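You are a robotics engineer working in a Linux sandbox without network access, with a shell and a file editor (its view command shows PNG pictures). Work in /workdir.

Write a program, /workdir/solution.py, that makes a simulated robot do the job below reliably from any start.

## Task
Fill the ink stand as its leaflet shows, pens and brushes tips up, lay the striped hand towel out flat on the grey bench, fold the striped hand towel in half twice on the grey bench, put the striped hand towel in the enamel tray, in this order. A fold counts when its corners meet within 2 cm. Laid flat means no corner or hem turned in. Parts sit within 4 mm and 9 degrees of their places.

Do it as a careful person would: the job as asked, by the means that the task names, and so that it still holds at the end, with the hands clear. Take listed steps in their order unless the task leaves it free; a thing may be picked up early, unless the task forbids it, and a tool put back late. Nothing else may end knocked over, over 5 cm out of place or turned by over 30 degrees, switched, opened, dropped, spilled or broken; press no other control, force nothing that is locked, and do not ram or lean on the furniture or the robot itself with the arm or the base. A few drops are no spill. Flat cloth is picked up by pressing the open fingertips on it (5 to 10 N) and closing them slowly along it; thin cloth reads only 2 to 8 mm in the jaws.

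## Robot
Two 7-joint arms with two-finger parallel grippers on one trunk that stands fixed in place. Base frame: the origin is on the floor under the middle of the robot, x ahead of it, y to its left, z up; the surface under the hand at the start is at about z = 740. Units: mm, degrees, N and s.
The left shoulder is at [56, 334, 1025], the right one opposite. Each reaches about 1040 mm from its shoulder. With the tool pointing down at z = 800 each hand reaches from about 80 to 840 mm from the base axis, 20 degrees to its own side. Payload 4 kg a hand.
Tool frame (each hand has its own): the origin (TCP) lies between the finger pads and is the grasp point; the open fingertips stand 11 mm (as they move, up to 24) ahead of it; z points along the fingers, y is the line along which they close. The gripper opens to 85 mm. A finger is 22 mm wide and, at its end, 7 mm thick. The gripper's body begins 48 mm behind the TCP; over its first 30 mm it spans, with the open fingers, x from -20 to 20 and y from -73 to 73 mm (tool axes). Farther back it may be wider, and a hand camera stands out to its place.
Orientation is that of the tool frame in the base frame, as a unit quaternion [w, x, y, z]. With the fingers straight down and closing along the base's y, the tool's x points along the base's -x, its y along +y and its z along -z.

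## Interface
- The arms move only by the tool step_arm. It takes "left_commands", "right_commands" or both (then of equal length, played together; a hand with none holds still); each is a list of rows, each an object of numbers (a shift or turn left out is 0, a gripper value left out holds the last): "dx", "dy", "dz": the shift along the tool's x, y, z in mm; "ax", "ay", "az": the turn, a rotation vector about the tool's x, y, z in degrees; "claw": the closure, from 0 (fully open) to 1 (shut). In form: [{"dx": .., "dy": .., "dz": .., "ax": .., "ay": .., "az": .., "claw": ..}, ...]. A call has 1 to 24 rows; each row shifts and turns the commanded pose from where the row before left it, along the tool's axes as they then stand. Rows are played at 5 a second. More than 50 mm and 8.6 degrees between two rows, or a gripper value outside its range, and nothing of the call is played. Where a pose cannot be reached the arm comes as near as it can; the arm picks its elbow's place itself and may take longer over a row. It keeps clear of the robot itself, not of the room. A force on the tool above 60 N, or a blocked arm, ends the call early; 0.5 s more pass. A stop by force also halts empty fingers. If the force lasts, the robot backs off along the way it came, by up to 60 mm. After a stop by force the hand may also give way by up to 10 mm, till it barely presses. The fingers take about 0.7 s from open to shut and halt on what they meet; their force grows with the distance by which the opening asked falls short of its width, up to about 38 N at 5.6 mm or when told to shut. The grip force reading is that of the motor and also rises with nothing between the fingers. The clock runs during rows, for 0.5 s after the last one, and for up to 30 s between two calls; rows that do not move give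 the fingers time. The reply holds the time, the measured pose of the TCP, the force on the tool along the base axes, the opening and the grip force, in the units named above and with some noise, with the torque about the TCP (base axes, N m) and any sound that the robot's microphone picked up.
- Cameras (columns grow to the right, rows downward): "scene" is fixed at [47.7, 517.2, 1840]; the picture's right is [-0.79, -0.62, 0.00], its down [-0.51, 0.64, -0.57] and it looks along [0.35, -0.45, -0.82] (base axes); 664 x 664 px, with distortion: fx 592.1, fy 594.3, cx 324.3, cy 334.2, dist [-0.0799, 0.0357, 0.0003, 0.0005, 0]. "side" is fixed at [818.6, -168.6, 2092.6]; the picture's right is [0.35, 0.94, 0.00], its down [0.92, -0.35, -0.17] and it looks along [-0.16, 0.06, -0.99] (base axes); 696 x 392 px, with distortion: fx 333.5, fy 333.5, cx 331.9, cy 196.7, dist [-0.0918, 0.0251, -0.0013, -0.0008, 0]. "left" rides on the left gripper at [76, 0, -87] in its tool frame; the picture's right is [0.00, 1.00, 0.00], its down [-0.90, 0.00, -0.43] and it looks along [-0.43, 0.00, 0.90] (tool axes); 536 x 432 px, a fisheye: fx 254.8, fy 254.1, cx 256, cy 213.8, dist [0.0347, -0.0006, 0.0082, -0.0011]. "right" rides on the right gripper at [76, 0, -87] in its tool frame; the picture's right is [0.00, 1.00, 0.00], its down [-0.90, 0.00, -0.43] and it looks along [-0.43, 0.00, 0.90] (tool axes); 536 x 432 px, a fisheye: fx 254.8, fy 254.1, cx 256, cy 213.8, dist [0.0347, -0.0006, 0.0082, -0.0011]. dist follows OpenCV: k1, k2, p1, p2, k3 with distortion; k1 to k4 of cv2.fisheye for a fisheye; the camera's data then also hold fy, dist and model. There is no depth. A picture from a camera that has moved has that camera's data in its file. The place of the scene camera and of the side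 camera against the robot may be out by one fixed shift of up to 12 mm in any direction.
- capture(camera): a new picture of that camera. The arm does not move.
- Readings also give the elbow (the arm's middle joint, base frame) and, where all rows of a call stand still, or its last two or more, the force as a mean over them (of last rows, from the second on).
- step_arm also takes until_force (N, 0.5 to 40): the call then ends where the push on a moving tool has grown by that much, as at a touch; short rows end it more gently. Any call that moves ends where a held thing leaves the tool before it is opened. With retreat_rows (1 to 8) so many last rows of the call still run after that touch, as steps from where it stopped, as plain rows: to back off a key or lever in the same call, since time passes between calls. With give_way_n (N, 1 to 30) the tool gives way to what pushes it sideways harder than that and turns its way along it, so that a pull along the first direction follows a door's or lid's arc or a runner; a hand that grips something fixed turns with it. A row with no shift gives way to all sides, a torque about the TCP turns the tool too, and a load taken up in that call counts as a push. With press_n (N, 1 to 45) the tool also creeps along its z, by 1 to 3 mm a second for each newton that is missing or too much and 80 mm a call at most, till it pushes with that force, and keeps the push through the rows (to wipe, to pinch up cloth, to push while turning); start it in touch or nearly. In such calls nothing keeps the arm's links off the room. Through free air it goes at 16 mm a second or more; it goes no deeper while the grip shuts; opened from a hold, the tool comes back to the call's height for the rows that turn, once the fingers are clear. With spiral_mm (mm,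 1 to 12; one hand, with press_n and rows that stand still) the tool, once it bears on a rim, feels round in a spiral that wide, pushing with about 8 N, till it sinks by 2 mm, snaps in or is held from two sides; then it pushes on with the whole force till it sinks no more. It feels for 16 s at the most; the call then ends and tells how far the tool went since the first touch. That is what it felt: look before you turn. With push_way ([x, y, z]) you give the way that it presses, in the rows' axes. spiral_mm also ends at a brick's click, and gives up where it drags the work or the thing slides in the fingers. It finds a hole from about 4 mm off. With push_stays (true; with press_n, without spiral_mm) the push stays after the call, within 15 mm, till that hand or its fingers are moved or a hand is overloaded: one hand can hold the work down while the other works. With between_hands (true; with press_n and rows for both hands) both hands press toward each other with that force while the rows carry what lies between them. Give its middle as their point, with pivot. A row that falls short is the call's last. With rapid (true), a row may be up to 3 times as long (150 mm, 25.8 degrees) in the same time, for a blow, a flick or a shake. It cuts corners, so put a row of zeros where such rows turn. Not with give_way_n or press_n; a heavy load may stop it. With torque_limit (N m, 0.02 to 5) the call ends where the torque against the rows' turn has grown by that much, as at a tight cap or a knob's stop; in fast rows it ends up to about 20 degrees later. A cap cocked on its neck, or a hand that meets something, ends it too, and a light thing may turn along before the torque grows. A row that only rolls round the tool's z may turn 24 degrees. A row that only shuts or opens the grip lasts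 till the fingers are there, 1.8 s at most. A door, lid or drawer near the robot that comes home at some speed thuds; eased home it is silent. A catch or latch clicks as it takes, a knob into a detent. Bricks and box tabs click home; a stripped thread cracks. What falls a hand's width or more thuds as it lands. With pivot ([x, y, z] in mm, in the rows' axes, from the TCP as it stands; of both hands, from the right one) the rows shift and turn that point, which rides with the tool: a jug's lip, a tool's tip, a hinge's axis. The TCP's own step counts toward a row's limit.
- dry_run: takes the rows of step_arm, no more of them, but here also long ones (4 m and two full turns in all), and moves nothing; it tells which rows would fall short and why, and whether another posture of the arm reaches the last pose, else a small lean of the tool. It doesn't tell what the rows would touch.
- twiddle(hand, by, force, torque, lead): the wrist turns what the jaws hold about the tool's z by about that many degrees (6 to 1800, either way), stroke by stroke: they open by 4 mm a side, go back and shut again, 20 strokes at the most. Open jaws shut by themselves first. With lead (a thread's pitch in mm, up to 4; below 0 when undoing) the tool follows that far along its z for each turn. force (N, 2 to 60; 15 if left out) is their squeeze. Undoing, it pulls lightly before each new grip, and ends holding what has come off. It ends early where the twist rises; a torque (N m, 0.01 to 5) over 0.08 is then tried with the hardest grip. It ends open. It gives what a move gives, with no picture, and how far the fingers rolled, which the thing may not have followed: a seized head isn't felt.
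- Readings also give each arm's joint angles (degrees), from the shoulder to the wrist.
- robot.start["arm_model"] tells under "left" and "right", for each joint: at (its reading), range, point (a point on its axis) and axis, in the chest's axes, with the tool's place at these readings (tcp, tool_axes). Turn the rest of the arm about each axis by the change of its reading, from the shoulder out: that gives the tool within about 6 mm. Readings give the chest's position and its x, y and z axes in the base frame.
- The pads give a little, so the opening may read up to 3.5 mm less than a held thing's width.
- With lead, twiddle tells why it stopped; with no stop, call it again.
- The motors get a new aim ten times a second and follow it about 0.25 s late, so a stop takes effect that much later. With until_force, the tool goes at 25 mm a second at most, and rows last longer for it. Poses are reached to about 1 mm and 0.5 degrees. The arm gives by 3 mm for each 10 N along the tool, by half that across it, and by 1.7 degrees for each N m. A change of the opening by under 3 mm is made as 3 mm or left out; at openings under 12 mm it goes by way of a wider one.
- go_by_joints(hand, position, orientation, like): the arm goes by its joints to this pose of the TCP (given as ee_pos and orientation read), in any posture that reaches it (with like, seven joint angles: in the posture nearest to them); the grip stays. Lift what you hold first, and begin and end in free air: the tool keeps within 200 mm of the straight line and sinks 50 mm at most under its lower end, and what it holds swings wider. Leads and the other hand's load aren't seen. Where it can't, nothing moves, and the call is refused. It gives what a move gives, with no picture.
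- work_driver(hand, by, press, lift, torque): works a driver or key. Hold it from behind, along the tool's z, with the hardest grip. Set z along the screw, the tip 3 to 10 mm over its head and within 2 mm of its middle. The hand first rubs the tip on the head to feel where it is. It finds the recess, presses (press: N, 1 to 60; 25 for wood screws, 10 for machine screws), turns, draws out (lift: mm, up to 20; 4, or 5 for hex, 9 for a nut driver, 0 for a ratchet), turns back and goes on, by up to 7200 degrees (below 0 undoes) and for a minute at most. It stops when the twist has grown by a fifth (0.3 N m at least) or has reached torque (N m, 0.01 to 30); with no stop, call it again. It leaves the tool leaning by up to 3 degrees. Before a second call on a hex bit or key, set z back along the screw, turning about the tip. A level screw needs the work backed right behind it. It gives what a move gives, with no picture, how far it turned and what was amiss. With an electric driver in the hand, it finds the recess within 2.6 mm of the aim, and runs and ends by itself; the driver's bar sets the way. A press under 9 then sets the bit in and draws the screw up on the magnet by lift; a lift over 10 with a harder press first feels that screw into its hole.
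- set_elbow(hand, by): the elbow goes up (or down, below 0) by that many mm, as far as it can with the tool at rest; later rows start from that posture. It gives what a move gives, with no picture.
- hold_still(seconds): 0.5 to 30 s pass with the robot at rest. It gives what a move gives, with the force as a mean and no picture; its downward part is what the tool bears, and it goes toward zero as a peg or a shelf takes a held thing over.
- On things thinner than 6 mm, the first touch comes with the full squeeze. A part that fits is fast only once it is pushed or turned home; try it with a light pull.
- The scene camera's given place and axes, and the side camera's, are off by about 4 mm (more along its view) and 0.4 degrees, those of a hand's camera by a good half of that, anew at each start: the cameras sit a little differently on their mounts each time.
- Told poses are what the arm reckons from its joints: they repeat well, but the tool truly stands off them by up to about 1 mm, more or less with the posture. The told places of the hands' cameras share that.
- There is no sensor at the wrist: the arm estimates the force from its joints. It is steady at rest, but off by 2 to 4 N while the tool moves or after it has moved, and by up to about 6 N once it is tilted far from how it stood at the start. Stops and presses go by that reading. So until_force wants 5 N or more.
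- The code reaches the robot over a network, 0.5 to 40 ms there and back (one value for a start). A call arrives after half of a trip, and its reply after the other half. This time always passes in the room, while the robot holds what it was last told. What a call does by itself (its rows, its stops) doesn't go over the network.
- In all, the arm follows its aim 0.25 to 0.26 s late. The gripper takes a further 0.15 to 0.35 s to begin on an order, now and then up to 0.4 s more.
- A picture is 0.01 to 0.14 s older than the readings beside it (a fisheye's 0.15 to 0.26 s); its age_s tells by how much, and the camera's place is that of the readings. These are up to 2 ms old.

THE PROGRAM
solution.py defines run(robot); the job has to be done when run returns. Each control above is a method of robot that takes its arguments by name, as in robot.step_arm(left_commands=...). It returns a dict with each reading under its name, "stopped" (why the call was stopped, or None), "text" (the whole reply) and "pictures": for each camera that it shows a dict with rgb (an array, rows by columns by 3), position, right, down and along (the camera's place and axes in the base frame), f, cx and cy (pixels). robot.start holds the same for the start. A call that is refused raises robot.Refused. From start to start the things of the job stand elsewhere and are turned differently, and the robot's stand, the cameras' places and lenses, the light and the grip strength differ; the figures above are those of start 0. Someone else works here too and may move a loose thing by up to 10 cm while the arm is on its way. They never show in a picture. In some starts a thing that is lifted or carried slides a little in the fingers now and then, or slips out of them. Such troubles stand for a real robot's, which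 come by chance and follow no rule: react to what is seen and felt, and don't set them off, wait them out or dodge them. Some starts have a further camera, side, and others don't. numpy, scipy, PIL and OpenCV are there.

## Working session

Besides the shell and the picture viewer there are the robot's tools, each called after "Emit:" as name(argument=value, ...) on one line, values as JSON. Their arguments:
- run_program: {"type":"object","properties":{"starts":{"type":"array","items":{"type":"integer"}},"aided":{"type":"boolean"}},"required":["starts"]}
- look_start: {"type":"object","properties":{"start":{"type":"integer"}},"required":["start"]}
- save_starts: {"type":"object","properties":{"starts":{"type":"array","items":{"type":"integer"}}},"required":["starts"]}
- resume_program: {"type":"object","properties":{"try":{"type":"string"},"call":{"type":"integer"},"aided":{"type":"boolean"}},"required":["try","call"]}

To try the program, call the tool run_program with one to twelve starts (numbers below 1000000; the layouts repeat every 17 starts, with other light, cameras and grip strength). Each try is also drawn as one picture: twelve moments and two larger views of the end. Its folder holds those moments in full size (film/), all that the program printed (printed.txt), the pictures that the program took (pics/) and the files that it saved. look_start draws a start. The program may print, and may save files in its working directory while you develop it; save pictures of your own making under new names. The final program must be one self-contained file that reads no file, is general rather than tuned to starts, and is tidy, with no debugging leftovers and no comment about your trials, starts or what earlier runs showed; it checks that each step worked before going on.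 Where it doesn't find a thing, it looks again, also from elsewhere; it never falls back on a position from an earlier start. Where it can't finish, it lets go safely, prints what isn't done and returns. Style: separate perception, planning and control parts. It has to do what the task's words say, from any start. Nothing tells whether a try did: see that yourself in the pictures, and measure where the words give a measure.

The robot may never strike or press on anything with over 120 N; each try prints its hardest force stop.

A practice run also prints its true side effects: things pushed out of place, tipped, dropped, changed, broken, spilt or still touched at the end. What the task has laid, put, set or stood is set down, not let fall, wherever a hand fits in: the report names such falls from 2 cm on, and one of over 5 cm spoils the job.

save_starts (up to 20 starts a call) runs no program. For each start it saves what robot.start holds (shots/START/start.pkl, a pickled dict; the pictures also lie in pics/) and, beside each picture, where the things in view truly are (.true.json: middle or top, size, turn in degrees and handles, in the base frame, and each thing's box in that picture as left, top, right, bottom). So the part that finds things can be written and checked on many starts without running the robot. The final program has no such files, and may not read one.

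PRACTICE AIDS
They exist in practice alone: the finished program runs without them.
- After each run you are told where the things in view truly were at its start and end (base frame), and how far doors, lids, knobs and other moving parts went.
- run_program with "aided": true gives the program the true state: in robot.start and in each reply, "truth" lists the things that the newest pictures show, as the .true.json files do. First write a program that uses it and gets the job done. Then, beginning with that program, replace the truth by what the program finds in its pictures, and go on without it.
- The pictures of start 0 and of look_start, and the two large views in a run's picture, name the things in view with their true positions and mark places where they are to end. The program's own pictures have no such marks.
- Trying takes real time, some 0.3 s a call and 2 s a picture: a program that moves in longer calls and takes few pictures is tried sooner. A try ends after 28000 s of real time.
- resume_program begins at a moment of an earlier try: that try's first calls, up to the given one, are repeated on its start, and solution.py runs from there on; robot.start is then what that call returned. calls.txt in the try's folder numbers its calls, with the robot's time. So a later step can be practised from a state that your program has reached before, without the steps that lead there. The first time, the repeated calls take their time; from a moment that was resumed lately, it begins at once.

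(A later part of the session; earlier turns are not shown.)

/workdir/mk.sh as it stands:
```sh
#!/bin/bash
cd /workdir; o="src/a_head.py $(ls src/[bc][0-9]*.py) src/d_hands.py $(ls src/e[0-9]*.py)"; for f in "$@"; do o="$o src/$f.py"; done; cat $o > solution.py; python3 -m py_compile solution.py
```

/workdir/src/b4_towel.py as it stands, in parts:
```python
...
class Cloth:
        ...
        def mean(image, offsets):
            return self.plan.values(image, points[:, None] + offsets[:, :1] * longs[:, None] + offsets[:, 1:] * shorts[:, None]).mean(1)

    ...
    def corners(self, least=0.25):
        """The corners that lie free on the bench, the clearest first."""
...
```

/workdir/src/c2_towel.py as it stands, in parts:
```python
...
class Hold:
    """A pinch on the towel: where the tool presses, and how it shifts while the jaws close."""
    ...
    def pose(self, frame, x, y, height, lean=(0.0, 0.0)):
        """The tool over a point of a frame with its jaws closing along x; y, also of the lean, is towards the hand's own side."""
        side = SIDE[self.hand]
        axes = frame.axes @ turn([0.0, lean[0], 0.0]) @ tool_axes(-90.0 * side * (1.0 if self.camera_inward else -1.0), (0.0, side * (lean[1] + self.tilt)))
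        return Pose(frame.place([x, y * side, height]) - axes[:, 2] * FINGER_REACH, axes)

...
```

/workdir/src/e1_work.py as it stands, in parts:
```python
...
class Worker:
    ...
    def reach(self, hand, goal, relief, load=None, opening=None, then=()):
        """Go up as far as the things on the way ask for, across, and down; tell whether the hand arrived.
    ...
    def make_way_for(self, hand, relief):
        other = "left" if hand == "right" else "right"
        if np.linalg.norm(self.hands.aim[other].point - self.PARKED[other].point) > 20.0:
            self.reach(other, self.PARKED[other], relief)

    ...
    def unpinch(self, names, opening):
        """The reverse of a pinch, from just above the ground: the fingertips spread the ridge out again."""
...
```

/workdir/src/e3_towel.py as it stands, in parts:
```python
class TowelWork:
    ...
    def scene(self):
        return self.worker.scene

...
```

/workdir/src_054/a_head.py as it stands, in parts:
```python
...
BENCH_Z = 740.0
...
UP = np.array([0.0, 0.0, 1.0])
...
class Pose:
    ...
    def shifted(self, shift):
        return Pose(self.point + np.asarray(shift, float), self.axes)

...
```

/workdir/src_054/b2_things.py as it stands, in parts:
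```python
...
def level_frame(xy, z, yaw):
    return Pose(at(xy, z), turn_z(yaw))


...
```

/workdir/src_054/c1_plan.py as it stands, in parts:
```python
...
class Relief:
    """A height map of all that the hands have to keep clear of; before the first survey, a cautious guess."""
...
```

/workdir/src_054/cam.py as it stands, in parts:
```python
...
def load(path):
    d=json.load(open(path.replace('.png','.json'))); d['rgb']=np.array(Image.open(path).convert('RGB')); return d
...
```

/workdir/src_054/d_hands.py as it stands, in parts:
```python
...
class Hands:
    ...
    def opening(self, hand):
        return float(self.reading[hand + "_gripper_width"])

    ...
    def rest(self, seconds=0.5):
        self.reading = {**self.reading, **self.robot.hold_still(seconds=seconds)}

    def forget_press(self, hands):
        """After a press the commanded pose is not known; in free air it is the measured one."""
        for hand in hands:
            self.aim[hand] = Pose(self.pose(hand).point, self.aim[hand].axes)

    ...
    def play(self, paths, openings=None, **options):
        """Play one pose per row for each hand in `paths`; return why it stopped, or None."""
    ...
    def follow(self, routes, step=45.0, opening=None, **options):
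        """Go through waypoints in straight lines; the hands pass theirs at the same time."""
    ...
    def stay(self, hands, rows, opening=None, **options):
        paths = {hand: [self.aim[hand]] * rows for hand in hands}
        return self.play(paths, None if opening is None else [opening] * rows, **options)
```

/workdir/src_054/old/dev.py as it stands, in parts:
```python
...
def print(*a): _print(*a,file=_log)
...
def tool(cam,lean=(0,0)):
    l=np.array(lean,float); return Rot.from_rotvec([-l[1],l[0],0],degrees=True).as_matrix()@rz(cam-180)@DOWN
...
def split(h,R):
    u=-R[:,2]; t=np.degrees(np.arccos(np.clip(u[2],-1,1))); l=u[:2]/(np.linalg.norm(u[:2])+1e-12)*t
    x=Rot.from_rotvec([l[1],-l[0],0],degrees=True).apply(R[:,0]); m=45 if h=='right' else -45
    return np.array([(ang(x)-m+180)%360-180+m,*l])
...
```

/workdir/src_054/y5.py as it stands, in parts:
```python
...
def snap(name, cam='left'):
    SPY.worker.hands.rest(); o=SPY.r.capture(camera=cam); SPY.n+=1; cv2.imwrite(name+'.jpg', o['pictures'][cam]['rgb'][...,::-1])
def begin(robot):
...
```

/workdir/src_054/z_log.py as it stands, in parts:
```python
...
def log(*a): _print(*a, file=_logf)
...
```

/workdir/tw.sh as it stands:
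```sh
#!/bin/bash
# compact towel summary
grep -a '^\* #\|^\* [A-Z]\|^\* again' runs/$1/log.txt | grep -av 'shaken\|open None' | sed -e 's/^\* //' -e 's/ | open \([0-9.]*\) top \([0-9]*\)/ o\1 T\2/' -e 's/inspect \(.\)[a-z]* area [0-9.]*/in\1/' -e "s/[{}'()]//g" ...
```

```bash
cd /workdir; for s in 45 46 49 28; do echo == $s; W=125 ./tw.sh 058_start$s; done
```

```text
== 45
#18 t28 inr S0.89 h0 f26 c0:4 C0.61 h3 f36 X o0.26 T81 z [2 1 81 1]
#24 t42 took right: 2.7, 26.0, 1.0 r->c0:18
#35 t66 inl C0.99 h0 f78 c2:2 C0.96 h0 f78 c1:4 o0.47 T77 z [56 1 1 40]
#42 t89 took left: 2.3, 78.0, -1.0 l->c2:19
#45 t96 stretched 340
#50 t106 trail l False [13, 22, 23]
#60 t122 inl C0.99 h0 f48 c2:1 S0.67 h5 f76 c3:2 o0.5 T51 z [34 1 1 7]
#66 t139 took left: 2.3, 48.0, -1.0 l->c2:18
#69 t146 stretched 343
#74 t156 trail l False [14, 24, 27]
#84 t172 inl o0.46 T51 z [34 1 1 7]
#89 t189 took left: 3.0 l->c2:21
#92 t195 stretched 345
#97 t205 trail l False [2, 30, 26]
#107 t222 inl C0.90 h11 f68 X S0.58 h5 f78 c3:2 C0.53 h3 f78 c1:17 o0.49 T52 z [35 1 1 7]
#112 t233 took left: 3.4, 68.0, -1.0 l->c2:15
#115 t240 stretched 335
#120 t250 trail l False [14, 20, 18]
#133 t275 inr C0.86 h0 f36 X S0.76 h0 f70 c3:4 C0.57 h0 f78 c1:25 o0.44 T49 z [12 1 1 8]
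#139 t289 took left: 4.2, 36.0, -1.0, right: 2.7, 70.0, 1.0 l->c2:9 r->c3:19
#142 t296 stretched 329
#147 t305 trail l False [1, 8, 27]
#158 t326 inr S0.74 h7 f76 X o0.35 T43 z [2 1 11 14]
#165 t346 took right: 3.0, 76.0, 1.0 r->c3:37
#176 t372 inl o0.31 T85 z [20 13 1 39]
#182 t392 took left: 4.2 l->c1:12
#185 t399 stretched 353
#199 t427 inr C0.84 h10 f66 X C0.58 h10 f48 c2:15 o0.4 T54 z [16 18 1 1]
#205 t444 took right: 4.6, 66.0, -1.0 r->c1:3
#218 t473 inr S0.92 h3 f32 X o0.38 T58 z [1 12 5 5]
#225 t486 took right: 2.3, 32.0, -1.0 r->c3:39
#235 t509 inl C0.52 h5 f78 c2:7 o0.28 T77 z [20 9 1 15]
LIMIT
== 46
#16 t26 inr S0.92 h0 f74 c3:2 S0.89 h5 f48 c0:15 o0.33 T57 z [1 1 22 2]
#21 t43 took right: 2.4, 74.0, -1.0 r->c3:22
#30 t63 inl C1.00 h3 f78 c1:4 S0.67 h22 f60 X o0.5 T79 z [1 4 1 45]
#35 t82 took left: 2.4, 78.0, 1.0 l->c1:21
#38 t89 stretched 402
#49 t110 inl C1.00 h0 f78 c2:4 S0.98 h0 f78 c0:5 C0.61 h0 f78 c1:8 o0.53 T51 z [3 -71 1 20]
#55 t130 took left: 2.4, 78.0, -1.0 l->c2:19
#58 t136 stretched 330
#63 t146 trail l True [199, 186, 168]
#65 t147 trail r True [141, 142, 143]
#68 t152 released x [155 174 -12 -13] o0.7 T6 z [5 1 -78 -95]
#75 t162 inr C0.99 h0 f78 c1:2 S0.97 h0 f78 c0:1 S0.92 h3 f78 c3:13 C0.79 h0 f78 c2:10 o0.7 T6 z [5 1 -78 -95]
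#75 t162 open [284.7 -145.9] -3.2 ++ +- 0.8 diag 8
#81 t175 slid diag 2 x [273 267 10 16] o1.0 T5 z [3 1 1 1]
#88 t184 inr C0.99 h0 f78 c1:1 S0.97 h5 f78 c0:1 C0.96 h0 f78 c2:2 S0.90 h0 f78 c3:0 o1.0 T5 z [3 1 1 1]
#88 t184 open [389.4 -144.5] 0.8 ++ +- -+ -- -0.0 diag 2
FLAT
#88 t184 fold plan [0.0, 0.0] 40.0 [431. -143.3] 0.0 24.1
#96 t210 took left: 2.4, right: 2.7 l->c2:160 r->c0:161
#99 t222 fold laid 40.0 meet [256 257 5 3 254 259] x [23 22 21 23] o0.51 T26 z [5 1 1 2]
#105 t233 fold seen area 0.50 [357.8 -142.7] 0.5 259.1 178.5 97.1 meet [256 257 5 3 254 259] y [-271 -274 -17 -15] x [23 22 2
#105 t233 fold plan [0.0, 7.0] 40.0 [382. -143.3] 0.0 23.2
#111 t253 took left: 2.4, right: 4.1 l->c2:111 r->c3:198
#114 t264 fold laid 40.0 meet [5 5 128 130 129 129] x [24 -38 -37 27] o0.3 T37 z [5 -15 -20 1]
#120 t276 fold seen area 0.30 [318. -148.3] 0.5 184.3 169.8 85.7 meet [5 4 128 130 128 129] y [-59 -169 -170 -58] x [24 -39 -
REDO
#126 t281 inr S0.97 h0 f78 X S0.94 h0 f78 c0:3 C0.83 h5 f78 X o0.3 T37 z [5 -13 -17 1]
#133 t297 took right: 5.9, 78.0, 1.0 r->c3:78
#146 t325 inr C0.89 h8 f78 X o0.35 T42 z [28 1 1 14]
#151 t343 took right: 2.4, 78.0, -1.0 r->c2:35
#161 t366 inl S0.99 h0 f50 c0:4 S0.88 h18 f32 X o0.39 T78 z [6 1 9 1]
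#166 t378 took left: 2.4, 50.0, 1.0 l->c0:20
#169 t385 stretched 369
#180 t404 inl S0.96 h0 f78 c3:5 S0.65 h3 f78 X o0.68 T51 z [1 1 10 7]
#186 t423 took left: 2.4 l->c3:9
#189 t430 stretched 359
#194 t441 trail l False [26, 47, 30]
#204 t457 inl S1.00 h0 f78 c0:5 o0.47 T51 z [1 4 15 12]
#209 t469 took left: 2.4, 78.0, -1.0 l->c0:8
#212 t476 stretched 377
#223 t495 inl S0.93 h5 f50 c0:5 S0.84 h13 f78 X S0.74 h13 f48 X o0.34 T52 z [1 5 12 2]
#229 t513 took left: 5.9, 78.0, -1.0 l->c3:25
#232 t520 stretched 346
LIMIT
== 49
#17 t30 inr S0.97 h0 f42 c0:1 o0.26 T58 z [3 1 47 38]
#22 t40 took right: 2.5, 42.0, 1.0 r->c0:11
#31 t64 inl C0.94 h10 f76 X C0.55 h13 f74 c1:5 o0.32 T82 z [63 13 3 3]
#38 t87 took left: 5.6, 76.0, 1.0 l->c1:18
#41 t94 stretched 375
#55 t122 inr C0.72 h0 f16 X S0.63 h0 f40 c3:2 o0.33 T44 z [30 1 1 3]
#61 t134 took right: 1.9, 40.0, 1.0 r->c3:22
#70 t158 inl o0.22 T83 z [1 15 1 10]
#80 t174 inr o0.2 T59 z [1 10 1 10]
#86 t192 took right: 2.5 r->c2:19
#95 t217 inl S0.65 h0 f38 c0:6 C0.56 h28 f20 X o0.3 T77 z [17 3 20 10]
#101 t230 took left: 2.8, 38.0, 1.0 l->c0:19
#104 t237 stretched 333
#109 t248 trail l False [2, 64, 61]
#119 t265 inl S0.73 h8 f30 c0:3 S0.61 h10 f28 X o0.45 T49 z [6 3 1 1]
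#125 t280 took left: 0.0 l->c0:87
#133 t288 inl S0.73 h8 f30 c0:3 S0.59 h11 f30 X o0.45 T49 z [6 3 1 1]
#139 t302 took left: 0.0 l->c0:84
#147 t310 inl S0.73 h3 f30 c0:3 S0.60 h10 f28 X o0.45 T49 z [6 3 1 1]
#153 t328 took left: 1.9 l->c3:12
#156 t335 stretched 318
#161 t345 trail l False [13, 92, 56]
#174 t367 inr S0.78 h0 f30 c0:1 S0.56 h11 f26 c3:23 S0.50 h3 f40 X o0.35 T52 z [4 3 14 9]
#180 t380 took right: 3.1, 30.0, -1.0 r->c0:10
#190 t409 inl o0.33 T80 z [70 1 1 12]
#196 t424 took left: 1.9 l->c2:10
#199 t431 stretched 405
#210 t450 inl o0.46 T52 z [45 2 1 11]
#215 t461 took left: 2.5 l->c1:33
#218 t467 stretched 318
#223 t477 trail l False [82, 97, 106]
#233 t494 inl C0.60 h16 f40 X C0.57 h0 f72 c2:19 o0.63 T52 z [45 2 1 10]
#238 t504 took left: 2.8, 40.0, 1.0 l->c1:38
#241 t510 stretched 351
#246 t520 trail l False [33, 60, 78]
LIMIT
== 28
#18 t32 inr S0.90 h0 f26 c0:3 C0.61 h8 f36 X o0.26 T81 z [2 1 81 1]
#23 t44 took right: 0.0, 26.0, 1.0 r->c0:42
#31 t54 inr S0.85 h0 f28 c0:2 o0.27 T74 z [3 1 74 1]
#36 t66 took right: 2.0, 28.0, 1.0 r->c0:50
#47 t90 inl C0.98 h2 f78 c1:2 C0.95 h8 f78 X o0.44 T73 z [4 1 1 5]
#53 t103 took left: 2.6, 78.0, -1.0 l->c2:6
#56 t110 stretched 360
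#61 t119 trail l False [16, 96, 74]
#71 t136 inl C1.00 h2 f78 c2:1 C0.63 h0 f52 X o0.61 T47 z [41 1 6 8]
#78 t157 took left: 2.3, 78.0, 1.0 l->c2:23
#81 t164 stretched 344
#86 t173 trail l False [60, 115, 101]
#96 t189 inl C0.96 h5 f78 c1:2 C0.93 h16 f46 X S0.69 h31 f78 c3:3 C0.59 h3 f50 c2:1 o0.52 T45 z [6 1 3 30]
#102 t206 took left: 2.3, 78.0, 1.0 l->c1:20
#105 t213 stretched 365
#116 t232 inl C0.99 h0 f56 X S0.71 h5 f78 c3:8 C0.50 h25 f6 c1:9 o0.29 T46 z [12 1 1 8]
#122 t249 took left: 2.6, 56.0, 1.0 l->c2:14
#125 t256 stretched 331
#130 t266 trail l False [52, 40, 22]
#143 t288 inr S0.81 h3 f78 c3:2 o0.3 T40 z [11 16 11 7]
#149 t307 took right: 2.3, 78.0, 1.0 r->c3:21
#158 t328 inl C0.67 h21 f6 X o0.31 T78 z [1 3 25 48]
#164 t348 took left: 3.6 l->c2:8
#167 t354 stretched 331
#172 t364 trail l False [37, 75, 92]
#182 t381 inl S0.97 h0 f78 c0:2 C0.58 h18 f78 c2:7 o0.6 T52 z [1 3 1 26]
#188 t398 took left: 2.3 l->c2:35
#191 t404 stretched 330
#196 t414 trail l False [88, 101, 111]
CRASH Traceback most recent call last:
```

```bash
cd /workdir; cat > k18.py <<'E'
import glob,re,sys
for f in sorted(glob.glob('runs/0[4-9]*_*/log.txt')):
    L=[l.rstrip() for l in open(f,errors='ignore') if l.startswith('* #')]
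    state=0
    for i,l in enumerate(L):
        if 'fold plan' in l:
            m=re.search(r'meet \[([^\]]*)\]',l)
            if not m: continue
            me=list(map(int,m.group(1).split()))
            if min(me)<40:
                took=[];seen=None
                for k in L[i+1:]:
                    if 'took' in k: took.append('/'.join(re.findall(r"\(([0-9.]+),",k)))
                    if 'fold seen' in k or 'fold plan' in k or 'inspect' in k:
                        m=re.search(r'meet \[([^\]]*)\]',k); seen=m and m.group(1).split(); break
                print(f[5:-8], 'pre',sorted(me)[:2], ' '.join(took), '->', seen and ' '.join(seen))
E
python k18.py | cut -c1-130
```

```text
046_start17 pre [4, 12] 5.1/4.8 -> 13 5 4 19 8 17
046_start24 pre [7, 7] 5.6/2.8 3.2/5.6 4.8/5.2 -> None
049_start51 pre [1, 8] 2.9/4.9 4.9 -> 17 14 5 18 18 19
049_start51 pre [9, 22]  -> None
049_start53 pre [4, 6] 2.8/3.1 3.1/4.5 10.4 -> 27 12 149 117 136 130
049_start54 pre [2, 7]  -> None
049_start55 pre [6, 10] 2.8/3.5 2.8/4.8 11.2 -> 20 22 127 150 139 137
049_start59 pre [4, 6] 3.2/5.1 3.6 4.8 -> 8 2 22 23 24 21
049_start65 pre [2, 7] 3.3/3.3 3.7/3.0 3.0/4.4 11.1 -> 17 75 134 145 130 142
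058_start12 pre [3, 4] 2.4/3.2 -> 3 29 143 116 119 141
058_start15 pre [2, 7] 30.1/31.9 26.0/25.7 -> 229 236 2 10 238 227
058_start29 pre [2, 4] 3.2/4.8 -> 8 3 5 5 5 7
058_start32 pre [8, 14] 2.8/2.5 -> 24 10 169 176 163 181
058_start46 pre [3, 5] 2.4/4.1 -> 5 4 128 130 128 129
058_start62 pre [4, 5] 5.9/3.6 -> 3 14 5 19 18 7
058_start63 pre [2, 5] 5.2/3.1 -> 8 5 3 5 7 8
058_start66 pre [2, 4] 2.5/3.2 -> 6 58 126 175 169 132
```

```bash
cd /workdir; cat src/y5.py src/x9.py src/x8.py lr.sh; grep -n "" runs/058_start12/calls.txt | sed -n 110,135p | cut -c1-110; grep -a "#10[5-9] \|#11[0-2] " runs/058_start12/log.txt | cut -c1-160;  grep -a "#10[3-9] \|#11[0-7] " runs/058_start15/log.txt | cut -c1-160
```

```text
LIMIT=150; INSET=19.; OPEN2=50.
V=eval(open('/workdir/var.txt').read())
def corners(): return np.array(SPY.T['striped hand towel']['own_corners'], float)
def tell(what, F):
    c=corners(); L=F.local(c); t=SPY.T['striped hand towel']
    log('*', what, 'w%.1f'%SPY.last['right_gripper_width'], 'tip', F.local(tip_of(SPY.worker.hands.pose('right'))).round().astype(int), ' '.join(str(p.round().astype(int)) for p in L), 'meet', np.array([np.linalg.norm(c[i]-c[j]) for i,j in ((0,3),(1,2),(0,1),(2,3),(0,2),(1,3))]).astype(int), 'top %d'%(t['top_z']-740), t['lies_open'])
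def snap(name, cam='left'):
    SPY.worker.hands.rest(); o=SPY.r.capture(camera=cam); SPY.n+=1; cv2.imwrite(name+'.jpg', o['pictures'][cam]['rgb'][...,::-1])
def begin(robot):
    global SPY
    SPY=robot=Spy(robot); W=robot.worker=Worker(robot); f='/workdir/v/scene%d.pkl'%START
    import pickle
    if _os.path.exists(f):
        d,W.bench_tone=pickle.load(open(f,'rb'))
        def back(v):
            if isinstance(v,tuple) and v and v[0]=='Pose': return Pose(*v[1:])
            if isinstance(v,tuple) and v and v[0]=='Plan': p=Plan.__new__(Plan); p.__dict__=v[1]; return p
            return v
        W.scene=Scene(**{k:back(v) for k,v in d.items()})
    else:
        W.survey(); d={k:(('Pose',v.point,v.axes) if isinstance(v,Pose) else ('Plan',v.__dict__) if isinstance(v,Plan) else v) for k,v in W.scene.__dict__.items() if k not in ('spots','seated')}
        pickle.dump((d,W.bench_tone),open(f,'wb'))
    W.scene.seated=set(PARTS); work=TowelWork.__new__(TowelWork); work.worker,work.hands,work.holds,work.misses=W,W.hands,{},0; work.settle(); return W, work
def run(robot):
    try: experiment(robot)
    except Exception:
        import traceback; log('* CRASH', traceback.format_exc())
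LIMIT=400
def experiment(robot):
    v0=V[0]; open('/workdir/var.txt','w').write(repr(V[1:] or V))
    W,work=begin(robot); H=W.hands; scene=W.scene; front=scene.front
    H.rest(); H.stay(['right'],1); first=True
    for v1 in v0:
        v={**dict(tl=7,tr=7,near=13,far=9,op=48,press=9.,dy=0,last=3.3,step=6.1),**v1}; c0=corners(); mid=c0[:,1].mean()
        a,b=(c0[0]+c0[1])/2,(c0[2]+c0[3])/2; hem=np.interp(mid+v['dy'],[b[1],a[1]],[b[0],a[0]])
        span=177-v['near']-v['far']; crease=level_frame((hem+v['near']+span/2,mid+v['dy']),BENCH_Z,90.)
        holds=[Hold(h,None,v['op'],np.zeros(2),h=='left',None,t) for h,t in (('left',v['tl']),('right',v['tr']))]
        for h in holds: h.tool=h.pose(crease,0.,span/2,5+0.1*abs(h.tilt))
        tools={h.hand:h.tool for h in holds}
        if first:
            for h in holds[::-1]: W.reach(h.hand,h.tool.shifted(UP*30),Relief(scene),opening=v['op'],then=[h.tool])
        else: H.follow({h:[t.shifted(UP*25)] for h,t in tools.items()},opening=v['op'])
        first=False; out=[]
        def say(w):
            d=corners()-c0; out.append('%s %s o%.0f i%.0f w%.1f/%.1f g%.0f'%(w,d[:,1].round().astype(int),abs(d[0,1]-d[3,1]),abs(d[1,1]-d[2,1]),H.opening('left'),H.opening('right'),H.grip_force('left')))
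        H.follow({h:[t] for h,t in tools.items()},until_force=10.); H.stay(tools,4,press_n=v['press'])
        part=list(np.linspace(v['op'],14,int((v['op']-14)/v['step'])+2)[1:])
        H.play({h:[H.aim[h]]*len(part) for h in tools},part,press_n=v['press']); say('14')
        H.play({h:[H.aim[h]] for h in tools},[v['last']],press_n=v.get('press2',v['press']))
        H.follow({h:[H.aim[h].shifted(UP*12)] for h in tools}); H.forget_press(tools); say('up12')
        H.follow({h:[H.aim[h].shifted(UP*25)] for h in tools}); say('up37')
        log('*',v1,'hemx',(c0[:,0]-hem).round().astype(int),'\n*     ',' | '.join(out))
        if v1 is v0[-1]: break
        H.follow({h:[H.aim[h].shifted(-UP*27)] for h in tools}); W.unpinch(list(tools),v['op']+4)
def experiment(robot):
    v0=V[0]; open('/workdir/var.txt','w').write(repr(V[1:] or V))
    W,work=begin(robot); H=W.hands; scene=W.scene; log('*',v0); front=scene.front
    G=level_frame((front,0),BENCH_Z,0.); H.rest(); H.stay(['right'],1); c0=corners(); hem=c0[:,0].mean(); mid=c0[:,1].mean()
    v={**dict(tl=7,tr=7,near=13,far=22,op=50,press=9.,dy=0,stages=[[44,38,32],[26,20,14],[3.3]],lift=40,fold=0),**v0}
    span=177-v['near']-v['far']; crease=level_frame((hem+v['near']+span/2,mid+v['dy']),BENCH_Z,90.)
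    holds=[Hold(h,None,v['op'],np.zeros(2),h=='left',None,t) for h,t in (('left',v['tl']),('right',v['tr']))]
    for h in holds: h.tool=h.pose(crease,0.,span/2,5+0.1*abs(h.tilt))
    tools={h.hand:h.tool for h in holds}
    plan=Drape(crease,work.edge.shifted([134,0,0]),span-2,114.,40.,work.edge,50.)
    for h in holds[::-1]: W.reach(h.hand,h.tool.shifted(UP*60),Relief(scene),opening=v['op'],then=[h.tool,*plan.route(h)])
    def say(w):
        c=corners(); d=c-c0
        log('*',w,'dy',d[:,1].round().astype(int),'dx',d[:,0].round().astype(int),'gather 03: %.0f 12: %.0f'%(abs(d[0,1]-d[3,1]),abs(d[1,1]-d[2,1])),'w %.1f %.1f'%(H.opening('left'),H.opening('right')),'g %.0f %.0f'%(H.grip_force('left'),H.grip_force('right')),'z %.1f'%(H.pose('left').point[2]-740),'top',SPY.T['striped hand towel']['top_z']-740,'cz',(c[:,2]-740).astype(int))
    H.follow({h:[t] for h,t in tools.items()},until_force=10.); H.stay(tools,5,press_n=v['press']); say('down')
    for part in v['stages']:
        if part=='up': H.follow({h:[H.aim[h].shifted(UP*5)] for h in tools}); say('up5'); v['press']=0; continue
        H.play({h:[H.aim[h]]*len(part) for h in tools},part,**({'press_n':v['press']} if v['press'] else {})); say('close %s'%part[-1])
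    H.follow({h:[H.aim[h].shifted(UP*12)] for h in tools}); H.forget_press(tools); say('up12')
    if v['fold']:
        work.holds={h.hand:h for h in holds}; H.follow({h.hand:plan.lift_route(h) for h in holds},step=20.); say('hangs'); tell('hangs',G)
        H.follow({h.hand:plan.lay_route(h) for h in holds},step=20.); tell('laid',G)
        H.stay(HANDS,2,opening=plan.OPENING); H.follow({h.hand:plan.retreat(h) for h in holds},step=15.); tell('end',G)
        if v.get('tray'):
            work.holds={}; F=Folder(work); packet=F.outline(plan.end.place([-54,0,0])); log('* measures',packet.measures((177,128),(16,17)))
            F.look_at_tray(); tray=scene.tray; start=leading_end(packet); route=tray_route(start,tray); Tf=level_frame(tray.point,BENCH_Z,wrap(tray.yaw,180))
            hold=Hold('right',trailing_pose(start,0.,12.),v.get('top',80.),np.zeros(2),grip=v.get('tgrip',0.))
            log('* spine',G.local(start.point),start.yaw,'tray',G.local(tray.point),Tf.yaw)
            log('* held',work.take([hold],lambda _:route)); tell('pinched',Tf)
            W.reach('left',Pose(at(tray.point+[-40,330,0],1000),tool_axes(-90,(0,25))),Relief(scene)) if 0 else 0
            for a,b in ((0,2),(2,4),(4,6)):
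                H.follow({'right':route[a:b]},step=15.); tell('drag%d'%b,Tf); snap('d%d'%b,'right')
            work.spread_ridge(['right'],hold.opening); tell('let go',Tf); scene.towel=None; cloth=work.look_in_tray(); log('* in tray',lies_in_tray(cloth,tray)); cv2.imwrite('tray.jpg',draw_cloth(cloth,[],corners())[...,::-1])
    else:
        H.follow({h:[H.aim[h].shifted(UP*v['lift'])] for h in tools},step=15.); say('up'); snap('up%d'%SPY.n,'scene')
#!/bin/bash
# last N resumed runs
cd /workdir; for r in $(ls runs | tail -${1:-1}); do echo "== $r"; grep -a '^\*' runs/$r/log.txt | grep -av '^\* strain' | cut -c3-${W:-190}; done; date
110:110 232.6 s step_arm
111:111 233.8 s step_arm
112:112 239.2 s step_arm
113:113 240.0 s step_arm
114:114 244.3 s step_arm
115:115 245.8 s step_arm
116:116 247.7 s step_arm
117:117 252.0 s step_arm
118:118 255.6 s step_arm
119:119 256.6 s hold_still
120:120 256.6 s capture
121:121 258.6 s step_arm
122:122 259.6 s hold_still
123:123 259.6 s capture
124:124 261.5 s step_arm
125:125 262.5 s hold_still
126:126 262.6 s capture
127:127 268.0 s go_by_joints
128:128 269.4 s step_arm
129:129 272.1 s step_arm
130:130 273.6 s step_arm
131:131 282.6 s step_arm
132:132 283.9 s step_arm
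133:133 284.6 s step_arm
134:134 289.9 s step_arm
135:135 292.3 s step_arm
  #105 cap right look_down<look_down wall 596
* #105 t213 fold seen area 0.51 [ 351.9 -151.6] -0.7 263.4 182.2 96.9 meet [256 258   3   4 260 254] y [-277 -275  -17  -21] x [22 20 29 28] | open 0.5 top 20 z
* #105 t213 fold plan [0.0, 7.0] 40.0 [ 376.  -149.7] 0.0 23.2 meet [256 258   3   4 260 254] diag 5 x [22 20 29 28] | open 0.5 top 20 z [3 2 1 2]
  #106 t215 R 6 [ 434.4 -152.3  844.9] w50.4 g0 F [ 0.5 -0.3  1. ]  
  #107 t219 L 17 [ 273.2 -151.1  843.9] w50.0 g0 F [ 1.7 -1.6 -2.6]  
  #108 t223 L 2 [ 273.8 -150.1  768.6] w50.0 g0 F [ 0.9 -0.6 -1.6] {'until_force': 10.0} 
  #108 t223 R 2 [ 434.4 -152.4  769.8] w50.4 g0 F [ 0.  -0.8 -0.5] {'until_force': 10.0} 
  #109 t224 L 5 [ 274.  -152.1  763. ] w51.2 g4 F [-0.2  2.  16.1] {'press_n': 15.0} 
  #109 t224 R 5 [ 433.6 -151.6  762.8] w51.2 g4 F [-1.6 -1.7 15.1] {'press_n': 15.0} 
  #110 t233 L 7 [ 275.  -152.9  766.6] w5.6 g5 F [ 1.1  1.4 15.1] {'press_n': 15.0} 
  #110 t233 R 7 [ 434.6 -152.7  766.3] w6.0 g7 F [ 0.2 -2.4 13.3] {'press_n': 15.0} 
  #111 t234 L 1 [ 274.  -149.8  768.2] w2.4 g43 F [ 1.8 -0.7 -1.6]  
  #111 t234 R 1 [ 433.4 -152.2  771.9] w3.2 g42 F [ 0.  -1.  -0.4]  
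* #111 t234 took {'left': (2.4, None), 'right': (3.2, None)} l->c3:113 r->c3:198 | open 0.45 top 27 z [4 2 1 3]
  #112 t239 L 24 [210.7 -73.  917.7] w2.4 g43 F [ 2.5 -2.5 -3. ]  
  #112 t239 R 24 [ 220.6 -228.7  916.7] w3.2 g43 F [ 0.7 -1.3 -0.6]  
  #103 t207 L 14 [337.9 -32.  844.4] w50.5 g0 F [-1.9 -1.   1.2]  
  #104 t211 L 2 [337.8 -31.8 769.9] w50.5 g0 F [-2.4 -0.1  1.2] {'until_force': 10.0} 
  #104 t211 R 2 [496.3 -32.2 769.1] w50.5 g0 F [0.1 0.2 1.4] {'until_force': 10.0} 
  #105 t213 L 5 [338.3 -32.7 762.4] w51.5 g4 F [-4.   2.4 15.5] {'press_n': 15.0} 
  #105 t213 R 5 [496.2 -31.5 762.3] w52.1 g3 F [-1.  -1.9 14.6] {'press_n': 15.0} 
  #106 t215 L 7 [340.1 -34.1 765.3] w38.1 g1 F [-1.2  0.5  1.2] {'press_n': 15.0} in row 3 (left hand): the held thing left the tool; the commanded pose is now 
  #106 t215 R 7 [497.9 -29.6 765.7] w22.9 g1 F [-1.3 -0.7  6.5] {'press_n': 15.0} in row 3 (left hand): the held thing left the tool; the commanded pose is now 
  #107 t216 L 1 [339.9 -33.7 777.4] w30.1 g0 F [-1.6  0.6 -1.2]  
  #107 t216 R 1 [497.6 -30.4 775.8] w31.9 g0 F [ 0.9 -0.8  1.2]  
* #107 t216 took {'left': (30.1, None), 'right': (31.9, None)} l->c1:120 r->c1:204 | open 0.48 top 17 z [2 1 1 7]
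  #108 t217 L 1 [340.5 -34.1 766.2] w30.7 g0 F [-0.9  0.   1.6] {'until_force': 7.0} in row 1 (right hand): the force on the tool changed by as much as was aske
  #108 t217 R 1 [497.8 -29.4 765.3] w31.9 g0 F [-0.1  0.6  1.9] {'until_force': 7.0} in row 1 (right hand): the force on the tool changed by as much as was aske
  #109 t218 L 3 [340.5 -34.3 765.8] w31.6 g1 F [-0.2  0.4  6.6] {'press_n': 7.0} 
  #109 t218 R 3 [497.7 -29.6 765.1] w31.9 g1 F [-0.2  0.9  5.9] {'press_n': 7.0} 
  #110 t221 L 6 [340.1 -33.9 763. ] w50.5 g0 F [-2.3 -0.1  3.8] {'press_n': 7.0} 
  #110 t221 R 6 [497.3 -30.1 762.8] w50.5 g0 F [ 0.3 -0.1  4.7] {'press_n': 7.0} 
  #111 t222 L 2 [340.  -33.1 812.9] w50.5 g0 F [-2.8  0.7  0.4]  
  #111 t222 R 2 [497.4 -30.  811. ] w50.5 g0 F [-1.2  0.7  0.7]  
  #112 t223 R 2 [495.3 -32.7 844.2] w50.5 g0 F [-0.2  0.2  1. ]  
  #113 t224 L 3 [338.8 -32.4 843.9] w50.5 g0 F [-2.6 -0.6 -1.2]  
  #114 t228 L 2 [337.5 -32.3 768. ] w50.5 g0 F [-3.1 -0.8  2. ] {'until_force': 10.0} 
  #114 t228 R 2 [494.6 -32.2 768.7] w50.5 g0 F [-0.5 -0.1  2.4] {'until_force': 10.0} 
  #115 t230 L 5 [338.9 -34.6 762.4] w51.5 g2 F [-2.8  1.8 14. ] {'press_n': 15.0} 
  #115 t230 R 5 [494.7 -31.5 762.7] w51.5 g3 F [-1.9 -1.4 14.3] {'press_n': 15.0} 
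  #116 t232 L 7 [340.7 -35.7 767.5] w17.1 g2 F [-2.2  0.7  5.9] {'press_n': 15.0} in row 4 (right hand): the held thing left the tool; the commanded pose is now
  #116 t232 R 7 [496.5 -30.3 766.2] w22.3 g0 F [-0.5 -0.2  3.1] {'press_n': 15.0} in row 4 (right hand): the held thing left the tool; the commanded pose is now
  #117 t234 L 1 [340.1 -34.4 777.5] w26.0 g0 F [-1.4  0.5  0. ]  
  #117 t234 R 1 [496.7 -30.9 777.5] w25.7 g0 F [-0.9  1.2  0.6]  
* #117 t234 took {'left': (26.0, None), 'right': (25.7, None)} l->c1:113 r->c3:202 | open 0.47 top 24 z [2 1 1 6]
```

```bash
cd /workdir; cat > src/x10.py <<'E'
LIMIT=400
def experiment(robot):
    v0=V[0]; open('/workdir/var.txt','w').write(repr(V[1:] or V))
    W,work=begin(robot); H=W.hands; scene=W.scene; front=scene.front
    H.rest(); H.stay(['left'],1); first=True; W.make_way_for('left',Relief(scene))
    for v1 in v0:
        v={**dict(tl=0,near=13,op=50,press=15.,dy=0,step=6.1,yaw=0,shift=0,lean=0,cont=0),**v1}; c0=corners(); mid=c0[:,1].mean()
        o=np.argsort(c0[:,1]); a,b=c0[o[:2]].mean(0),c0[o[2:]].mean(0); hem=np.interp(mid+v['dy'],[a[1],b[1]],[a[0],b[0]])
        crease=level_frame((hem+v['near'],mid+v['dy']),BENCH_Z,90.+v['yaw'])
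        h=Hold('left',None,v['op'],np.zeros(2),True,None,v['tl']); tool=h.pose(crease,0.,0.,5+0.2*abs(h.tilt),(v['lean'],0))
        if first: W.reach('left',tool.shifted(UP*30),Relief(scene),opening=v['op'],then=[tool])
        else: H.follow({'left':[tool.shifted(UP*30)]},opening=v['op'])
        first=False; out=[]
        def say(w):
            c=corners(); d=c-c0; g=[np.linalg.norm(c0[i]-c0[j])-np.linalg.norm(c[i]-c[j]) for i,j in ((0,3),(1,2))]
            out.append('%s g03 %.0f g12 %.0f w%.1f z%.1f'%(w,*g,H.opening('left'),H.pose('left').point[2]-764))
        H.follow({'left':[tool]},until_force=10.); H.stay(['left'],5,press_n=v['press']); say('dn')
        part=list(np.linspace(v['op'],14,int((v['op']-14)/v['step'])+2)[1:]); A=H.aim['left']
        path=[A.shifted(np.array([1.,0,0])*v['shift']*(1-w/v['op'])+np.array([0.3,0,0])*v['cont']*(-1)**k) for k,w in enumerate(part)]
        s=H.play({'left':path},part,press_n=v['press']); say('14'+('!' if s else ''))
        H.play({'left':[H.aim['left']]},[0.],press_n=v['press'])
        H.follow({'left':[H.aim['left'].shifted(UP*12)]}); H.forget_press(['left']); say('up12')
        log('*',v1,'hemx',(c0[:,0]-hem).round().astype(int),' | '.join(out))
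        if v1 is v0[-1]: snap('end','scene'); break
        W.unpinch(['left'],v['op']+4)
E
echo "[[dict(press=25.),dict(tl=14,dy=-70),dict(near=4,dy=70),dict(press=35.),dict(press=6.,dy=-70),dict(step=50,dy=70),dict()]]" > var.txt; ./mk.sh z_log y5 x10
```

```text
(no output)
```

Emit:
resume_program(try="058_start12", call=120, aided=true)

```text
start 12: the program ran to its end; ended at 467 s after 81 calls; force stops 0; side effects: studio towel is still touched; picture: runs/059_start12/film.png
truly, at the start (base frame, mm): ink stand middle [623.0, -165.0, 753.0], turned -69.0 degrees; black ink bottle middle [591.0, 140.0, 776.0], turned 116.0 degrees; red ink bottle middle [540.0, 236.0, 776.0], turned -74.0 degrees; blue ink bottle middle [592.0, -7.0, 767.0], turned -11.0 degrees; rinsing pot middle [654.0, 29.0, 766.0], turned 82.0 degrees; green dip pen middle [400.0, 164.0, 764.0], turned 0.0 degrees; orange dip pen middle [314.0, 164.0, 764.0], turned 0.0 degrees; purple ink brush middle [443.0, 164.0, 764.0], turned 0.0 degrees; yellow ink brush middle [357.0, 164.0, 764.0], turned 0.0 degrees; striped hand towel middle [462.0, -104.0, 760.0], its own corners [[391.0, -171.0, 741.0], [400.0, -34.0, 741.0], [478.0, -16.0, 762.0], [503.0, -235.0, 742.0]], 33% lying open; grey bench top [636.0, -166.0, 740.0], turned -90.0 degrees; towel tray top [419.0, -461.0, 744.0], turned -103.0 degrees; pen board middle [446.0, 164.0, 749.0], turned -90.0 degrees; enamel tray middle [419.0, -461.0, 752.0], turned -103.0 degrees; ink stand leaflet middle [844.0, -142.0, 873.0], turned -94.0 degrees
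truly, at the end (base frame, mm): ink stand middle [623.0, -165.0, 753.0], turned -69.0 degrees; black ink bottle middle [591.0, 140.0, 776.0], turned 116.0 degrees; red ink bottle middle [540.0, 236.0, 776.0], turned -74.0 degrees; blue ink bottle middle [592.0, -7.0, 767.0], turned -11.0 degrees; rinsing pot middle [654.0, 29.0, 766.0], turned 82.0 degrees; green dip pen middle [400.0, 164.0, 764.0], turned 0.0 degrees; orange dip pen middle [314.0, 164.0, 764.0], turned 0.0 degrees; purple ink brush middle [443.0, 164.0, 764.0], turned 0.0 degrees; yellow ink brush middle [357.0, 164.0, 764.0], turned 0.0 degrees; striped hand towel middle [262.0, -100.0, 734.0], its own corners [[271.0, -4.0, 756.0], [237.0, -14.0, 670.0], [244.0, -23.0, 662.0], [272.0, -38.0, 741.0]], 21% lying open; grey bench top [636.0, -166.0, 740.0], turned -90.0 degrees; towel tray top [419.0, -461.0, 744.0], turned -103.0 degrees; pen board middle [446.0, 164.0, 749.0], turned -90.0 degrees; enamel tray middle [419.0, -461.0, 752.0], turned -103.0 degrees
```

```bash
cd /workdir; ./lr.sh 1
```

```text
== 059_start12
{'press': 25.0} hemx [ 29 -34 -24  30] dn g03 -0 g12 4 w52.8 z-3.1 | 14 g03 -0 g12 -6 w15.2 z0.0 | up12 g03 -2 g12 -1 w2.8 z2.6
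{'tl': 14, 'dy': -70} hemx [46 -6  6 50] dn g03 0 g12 -0 w50.0 z-23.1 | 14 g03 -33 g12 9 w14.4 z-102.4 | up12 g03 -45 g12 16 w0.0 z-122.7
{'near': 4, 'dy': 70} hemx [-12  22  36  12] dn g03 -2 g12 0 w51.6 z-2.8 | 14 g03 -0 g12 -4 w13.6 z2.0 | up12 g03 -2 g12 -14 w3.6 z6.8
{'press': 35.0} hemx [ 33 -32 -15  15] dn g03 20 g12 1 w57.2 z-13.8 | 14 g03 24 g12 -2 w78.8 z-34.1 | up12 g03 24 g12 4 w72.4 z-30.9
{'press': 6.0, 'dy': -70} hemx [ 32 -22 -14  14] dn g03 -1 g12 -1 w50.4 z1.3 | 14 g03 1 g12 -5 w14.0 z4.0 | up12 g03 -1 g12 -6 w0.0 z11.0
{'step': 50, 'dy': 70} hemx [ 30 -30 -18  10] dn g03 0 g12 1 w49.6 z-2.9 | 14 g03 0 g12 1 w12.0 z0.3 | up12 g03 0 g12 1 w0.0 z4.7
{} hemx [ 33 -28 -17  13] dn g03 3 g12 0 w52.0 z-3.0 | 14 g03 23 g12 -5 w16.4 z2.6 | up12 g03 9 g12 -1 w2.4 z9.2
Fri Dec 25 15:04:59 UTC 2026
```

```bash
cd /workdir; cat > k19.py <<'E'
import glob,re,sys,pickle,numpy as np
for f in sorted(glob.glob('runs/0[4-9]*_*/log.txt')):
    L=[l.rstrip() for l in open(f,errors='ignore') if l.startswith('* #')]
    for i,l in enumerate(L):
        if 'released' in l and i>1 and 'trail' in L[i-1]:
            n=int(re.search(r'#(\d+)',L[i-1]).group(1))
            try: r=pickle.load(open(f[:-7]+'cap%03d.pkl'%n,'rb'))
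            except Exception as e: continue
            T={t['name']:t for t in r['truth']}
            if 'striped hand towel' not in T: continue
            c=np.array(T['striped hand towel']['own_corners']); front=T['grey bench']['top'][0]-390 if 'grey bench' in T else 0
            o=np.argsort(c[:,2]); tr=[re.findall(r'\[([-\d, ]*)\]',k)[0] if '[' in k.split('|')[0] else '' for k in L[i-2:i]]
            st=[k for k in L[:i] if 'stretched' in k][-1].split()[4]
            m=re.search(r'x \[([^\]]*)\].* z \[([^\]]*)\]',l)
            if not m: continue
            x=np.array(m.group(1).split(),int); z=np.array(m.group(2).split(),int)
            print(f[5:-8].replace('start',''),'f%d'%front,st,tr,'true low x',(c[o[:2],0]-front).astype(int),'hi',(c[o[2:],0]-front).astype(int),'z',(c[o[2:],2]-740).astype(int),'-> x',x[o[:2]],'z',z[o[2:]])
E
python k19.py | sed -e "s/[',]//g" -e 's/  */ /g' | cut -c1-150
```

```text
046_17 f246 337.3 [141 147 151 187 162 154] true low x [242 219] hi [75 80] z [79 95] -> x [185 188] z [-64 -60]
046_19 f196 317.4 [158 163 166 148 174 116] true low x [182 228] hi [84 84] z [81 98] -> x [125 176] z [-59 -43]
046_24 f196 335.3 [91 104 117 142 133 105] true low x [227 160] hi [82 82] z [ 97 103] -> x [190 135] z [ -53 -104]
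046_24 f196 339.3 [122 121 118 110 112 104] true low x [177 206] hi [87 81] z [77 77] -> x [153 178] z [ 0 -14]
046_26 f196 324.5 [137 143 151 166 168 192] true low x [211 233] hi [73 80] z [80 94] -> x [184 178] z [-64 -48]
046_26 f196 332.4 [145 154 162 183 171 113] true low x [222 256] hi [75 79] z [79 90] -> x [184 191] z [-64 -43]
046_26 f196 296.1 [116 114 113 115 115 113] true low x [202 197] hi [ 83 103] z [79 81] -> x [158 155] z [-92 -95]
046_26 f196 330.2 [108 104 112 106 -277 -277] true low x [168 135] hi [71 71] z [81 82] -> x [147 125] z [-62 -62]
049_51 f246 330.6 [155 155 154 145 150 153] true low x [229 245] hi [82 87] z [79 90] -> x [179 185] z [-65 -61]
049_51 f246 331.8 [155 152 154 152 152 151] true low x [239 236] hi [80 76] z [82 83] -> x [164 172] z [-80 -77]
049_53 f196 329.0 [141 144 149 232 214 167] true low x [202 238] hi [80 93] z [84 92] -> x [181 185] z [-62 -53]
049_54 f196 324.3 [191 178 166 143 160 166] true low x [244 182] hi [85 89] z [79 93] -> x [185 151] z [-64 -46]
049_54 f196 314.0 [199 185 165 143 148 -287] true low x [235 225] hi [ 97 115] z [79 91] -> x [162 163] z [-79 -76]
049_55 f246 333.0 [211 196 167 220 214 164] true low x [238 232] hi [98 93] z [78 93] -> x [192 167] z [-79 -54]
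049_56 f196 316.0 [140 141 143 145 145 144] true low x [237 232] hi [121 90] z [66 77] -> x [161 162] z [ 13 -10]
049_56 f196 334.5 [139 139 140 141 142 141] true low x [229 231] hi [98 89] z [79 79] -> x [150 160] z [-94 -97]
049_56 f196 326.3 [171 169 164 159 165 -285] true low x [241 258] hi [81 90] z [83 96] -> x [181 196] z [-65 -43]
049_57 f196 319.1 [161 155 152 110 140 148] true low x [150 245] hi [84 90] z [ 79 105] -> x [118 187] z [-61 1]
049_57 f196 340.6 [162 163 165 161 166 164] true low x [228 242] hi [85 87] z [78 91] -> x [175 182] z [-66 -55]
049_57 f196 294.0 [142 145 146 145 143 142] true low x [226 227] hi [95 89] z [80 80] -> x [159 152] z [-95 -81]
049_59 f296 336.3 [172 169 164 225 195 163] true low x [265 238] hi [81 89] z [81 93] -> x [200 177] z [-67 -45]
049_60 f196 326.0 [159 161 164 173 168 167] true low x [245 257] hi [81 92] z [81 93] -> x [182 198] z [-63 8]
049_60 f196 330.9 [150 147 147 150 151 149] true low x [242 236] hi [92 95] z [76 78] -> x [174 154] z [-15 -6]
049_60 f196 333.9 [150 150 152 149 153 -287] true low x [236 240] hi [81 80] z [80 81] -> x [182 185] z [-63 -64]
049_65 f196 345.4 [196 181 171 137 140 143] true low x [207 236] hi [ 67 109] z [81 86] -> x [166 169] z [-78 -78]
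049_80 f246 306.1 [162 158 163 151 143 132] true low x [156 251] hi [ 90 107] z [48 81] -> x [ 82 187] z [-127 -24]
049_80 f246 333.4 [200 177 166 189 149 147] true low x [233 186] hi [104 102] z [80 81] -> x [169 107] z [-78 -92]
058_11 f196 342.1 [100 109 117 149 140 129] true low x [230 151] hi [94 74] z [81 84] -> x [-21 -36] z [-693 -739]
058_12 f246 337.3 [140 142 144 143 144 145] true low x [225 226] hi [84 91] z [78 78] -> x [161 150] z [ -96 -106]
058_15 f296 317.5 [168 236 173 193 211 231] true low x [255 263] hi [80 93] z [84 94] -> x [188 193] z [-59 -48]
058_29 f246 328.3 [140 139 139 138 138 139] true low x [236 234] hi [100 93] z [78 79] -> x [171 154] z [-96 -78]
058_32 f296 303.4 [169 169 167 164 163 163] true low x [250 248] hi [89 90] z [102 114] -> x [169 174] z [-74 -59]
058_46 f246 330.6 [199 186 168 141 142 143] true low x [237 233] hi [91 91] z [77 78] -> x [174 155] z [-95 -78]
058_62 f196 317.1 [151 151 149 177 143 144] true low x [231 242] hi [97 95] z [77 93] -> x [160 166] z [-81 -79]
058_63 f246 321.0 [193 179 169 225 205 159] true low x [189 230] hi [98 92] z [78 91] -> x [111 148] z [-97 -89]
058_63 f246 291.3 [202 185 172 164 160 155] true low x [258 234] hi [104 94] z [77 92] -> x [171 167] z [-74 -77]
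058_66 f296 327.5 [159 190 166 194 208 222] true low x [264 253] hi [88 94] z [79 94] -> x [194 185] z [-62 -46]
058_66 f296 337.8 [172 200 165 191 206 222] true low x [177 104] hi [124 105] z [18 53] -> x [131 42] z [3 5]
```

```bash
cd /workdir; cat > k20.py <<'E'
import glob,re,sys
for f in sorted(glob.glob('runs/0[45][0-9]_*/log.txt')):
    L=[l.rstrip() for l in open(f,errors='ignore') if l.startswith('* #') or l.startswith('* FLAT')]
    out=[];hold={}
    for i,l in enumerate(L):
        if 'fold plan' in l: hold={'fold':1}
        if 'inspect' in l: hold.pop('fold',0)
        if 'fold' in hold: continue
        if ' took ' in l:
            w=dict(re.findall(r"'(\w)\w+': \(([0-9.]+),",l)); fr=dict(re.findall(r"'(\w)\w+': \([0-9.]+, (None|\([0-9.]+)",l))
            for h,c,d in re.findall(r'(\w)->c(\d):(\d+)',l):
                hold[h]=(int(c),int(d),float(w[h]),fr[h])
                tag='%s%s%s%s'%(h.upper(),c if int(d)<33 else '?', 's' if fr[h]!='None' and float(fr[h][1:])<46.5 else 'p' if fr[h]=='None' else '', '+' if float(w[h])>3.3 else '0' if float(w[h])<.5 else '')
                out.append(('| ' if h=='r' else '')+tag)
        if 'stretched' in l: out[-1]+=':%d'%float(l.split()[4])
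        if 'trail' in l and 'False' in l: out[-1]+='x'
        if 'released' in l: out[-1]+='!!'
        if l.startswith('* FLAT'): out.append('FLAT')
    if any(':' in o for o in out): print(f[5:-8].replace('start',''),' '.join(out))
E
python k20.py | cut -c1-210
```

```text
046_17 | R0s L1:337!! | R?+
046_19 | R0s L1:317!! | R2 L0:409 L0p:425 L0:406 | R0p | R2p+ | R0p | R2s L?p:426 L?p
046_24 | R3s L2s+:335!! L1 | R0:339!! | R3 L1+:387 L?0 L?0
046_26 | R?0 | R0s L1:324!! L1 | R0:332!! L2 | R?:296!! | R0p | R1 L3:407 L3:383 L0:330!! | R3
049_51 | R0s L?p:378 L1:330!! | R1 L0:331!!
049_53 | R0+ L?s0 L?s0 L2p:337x L?p:278x | R2 L0s:413 L3p:329!! | R?
049_54 | R0s L1:324!! | R1 L?p:377 L0p:314!!
049_55 | R3 L?s:345x L1:394 | R0s L1:333!! | R?+ | R?p L1+:298x
049_56 | R3s L1:389 L2:316!! L1 | R0:334!! | R2 L0+:381 L3p:326!! | R? L2p:332x | R3
049_57 | R0 L?p:368 L1:319!! L1 | R0:340!! L2 | R?:294!!
049_59 | R0 L1:336!! | R? L1s+:387 L2:359x L2:352x L10 L2 | R?0 | R0s L?
049_60 | R0s L2:425 L1:326!! L2 | R3:330!! | R1 L3:407 L0:333!!
049_61 | R3+ L2 | R3s:247 | R1s L3p:427 | R2 L0p+:417 L3:297x
049_64 | R3s+ | R1 L0:334x L3:426 L3s | R1s:404 | R2 L0:345x L3+:337x L00
049_65 | R? L1s:345!! | R?+ L1:345x L2:355x L2:361x L2p
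049_80 | R3s L0p:286x L0p:328x | R1p L?:306!! | R2 L3:333!! L0 | R?0
058_11 | R0s L2+:399 | R3 L2:342!!
058_12 | R3 L1:415 L2:337!! FLAT | R?+ | R2 L3:352x L0:369 L0 | R2:422 | R1
058_15 | R0s L1:317!! FLAT L1+ | R?:249 | R2s L?p:266 L0s:236 L?s0 L3s:285x
058_28 | R?s0 | R?s L2:360x L2:344x L1:365 L2:331x | R3 L2p+:331x L?p:330x
058_29 | R3 L2:328!! FLAT
058_32 | R0s L2+:380 L?p0 L?p0 L?p0 | R2p L0:384 L3p:303!! FLAT | R? L0
058_45 | R0s L2:340x L2:343x L2p:345x L2+:335x L2s+ | R3:329x | R? L1p+:353 | R1+ | R?s
058_46 | R3 L1:402 L2:330!! FLAT | R?+ | R? L0:369 L3p:359x L0:377 L3+:346
058_49 | R0s L1+:375 | R3s | R2p L0s:333x L?p0 L?p0 L3p:318x | R0s L2p:405 L?p:318x L?s:351x
058_62 | R0s L?p+:411 | R1 L3s:419 L0p:317!! FLAT
058_63 | R3 L1s+:416 L2:321!! L? | R0:291!! FLAT
058_66 | R0s L1:327!! FLAT | R?+ L2:342x L2:337!!
```

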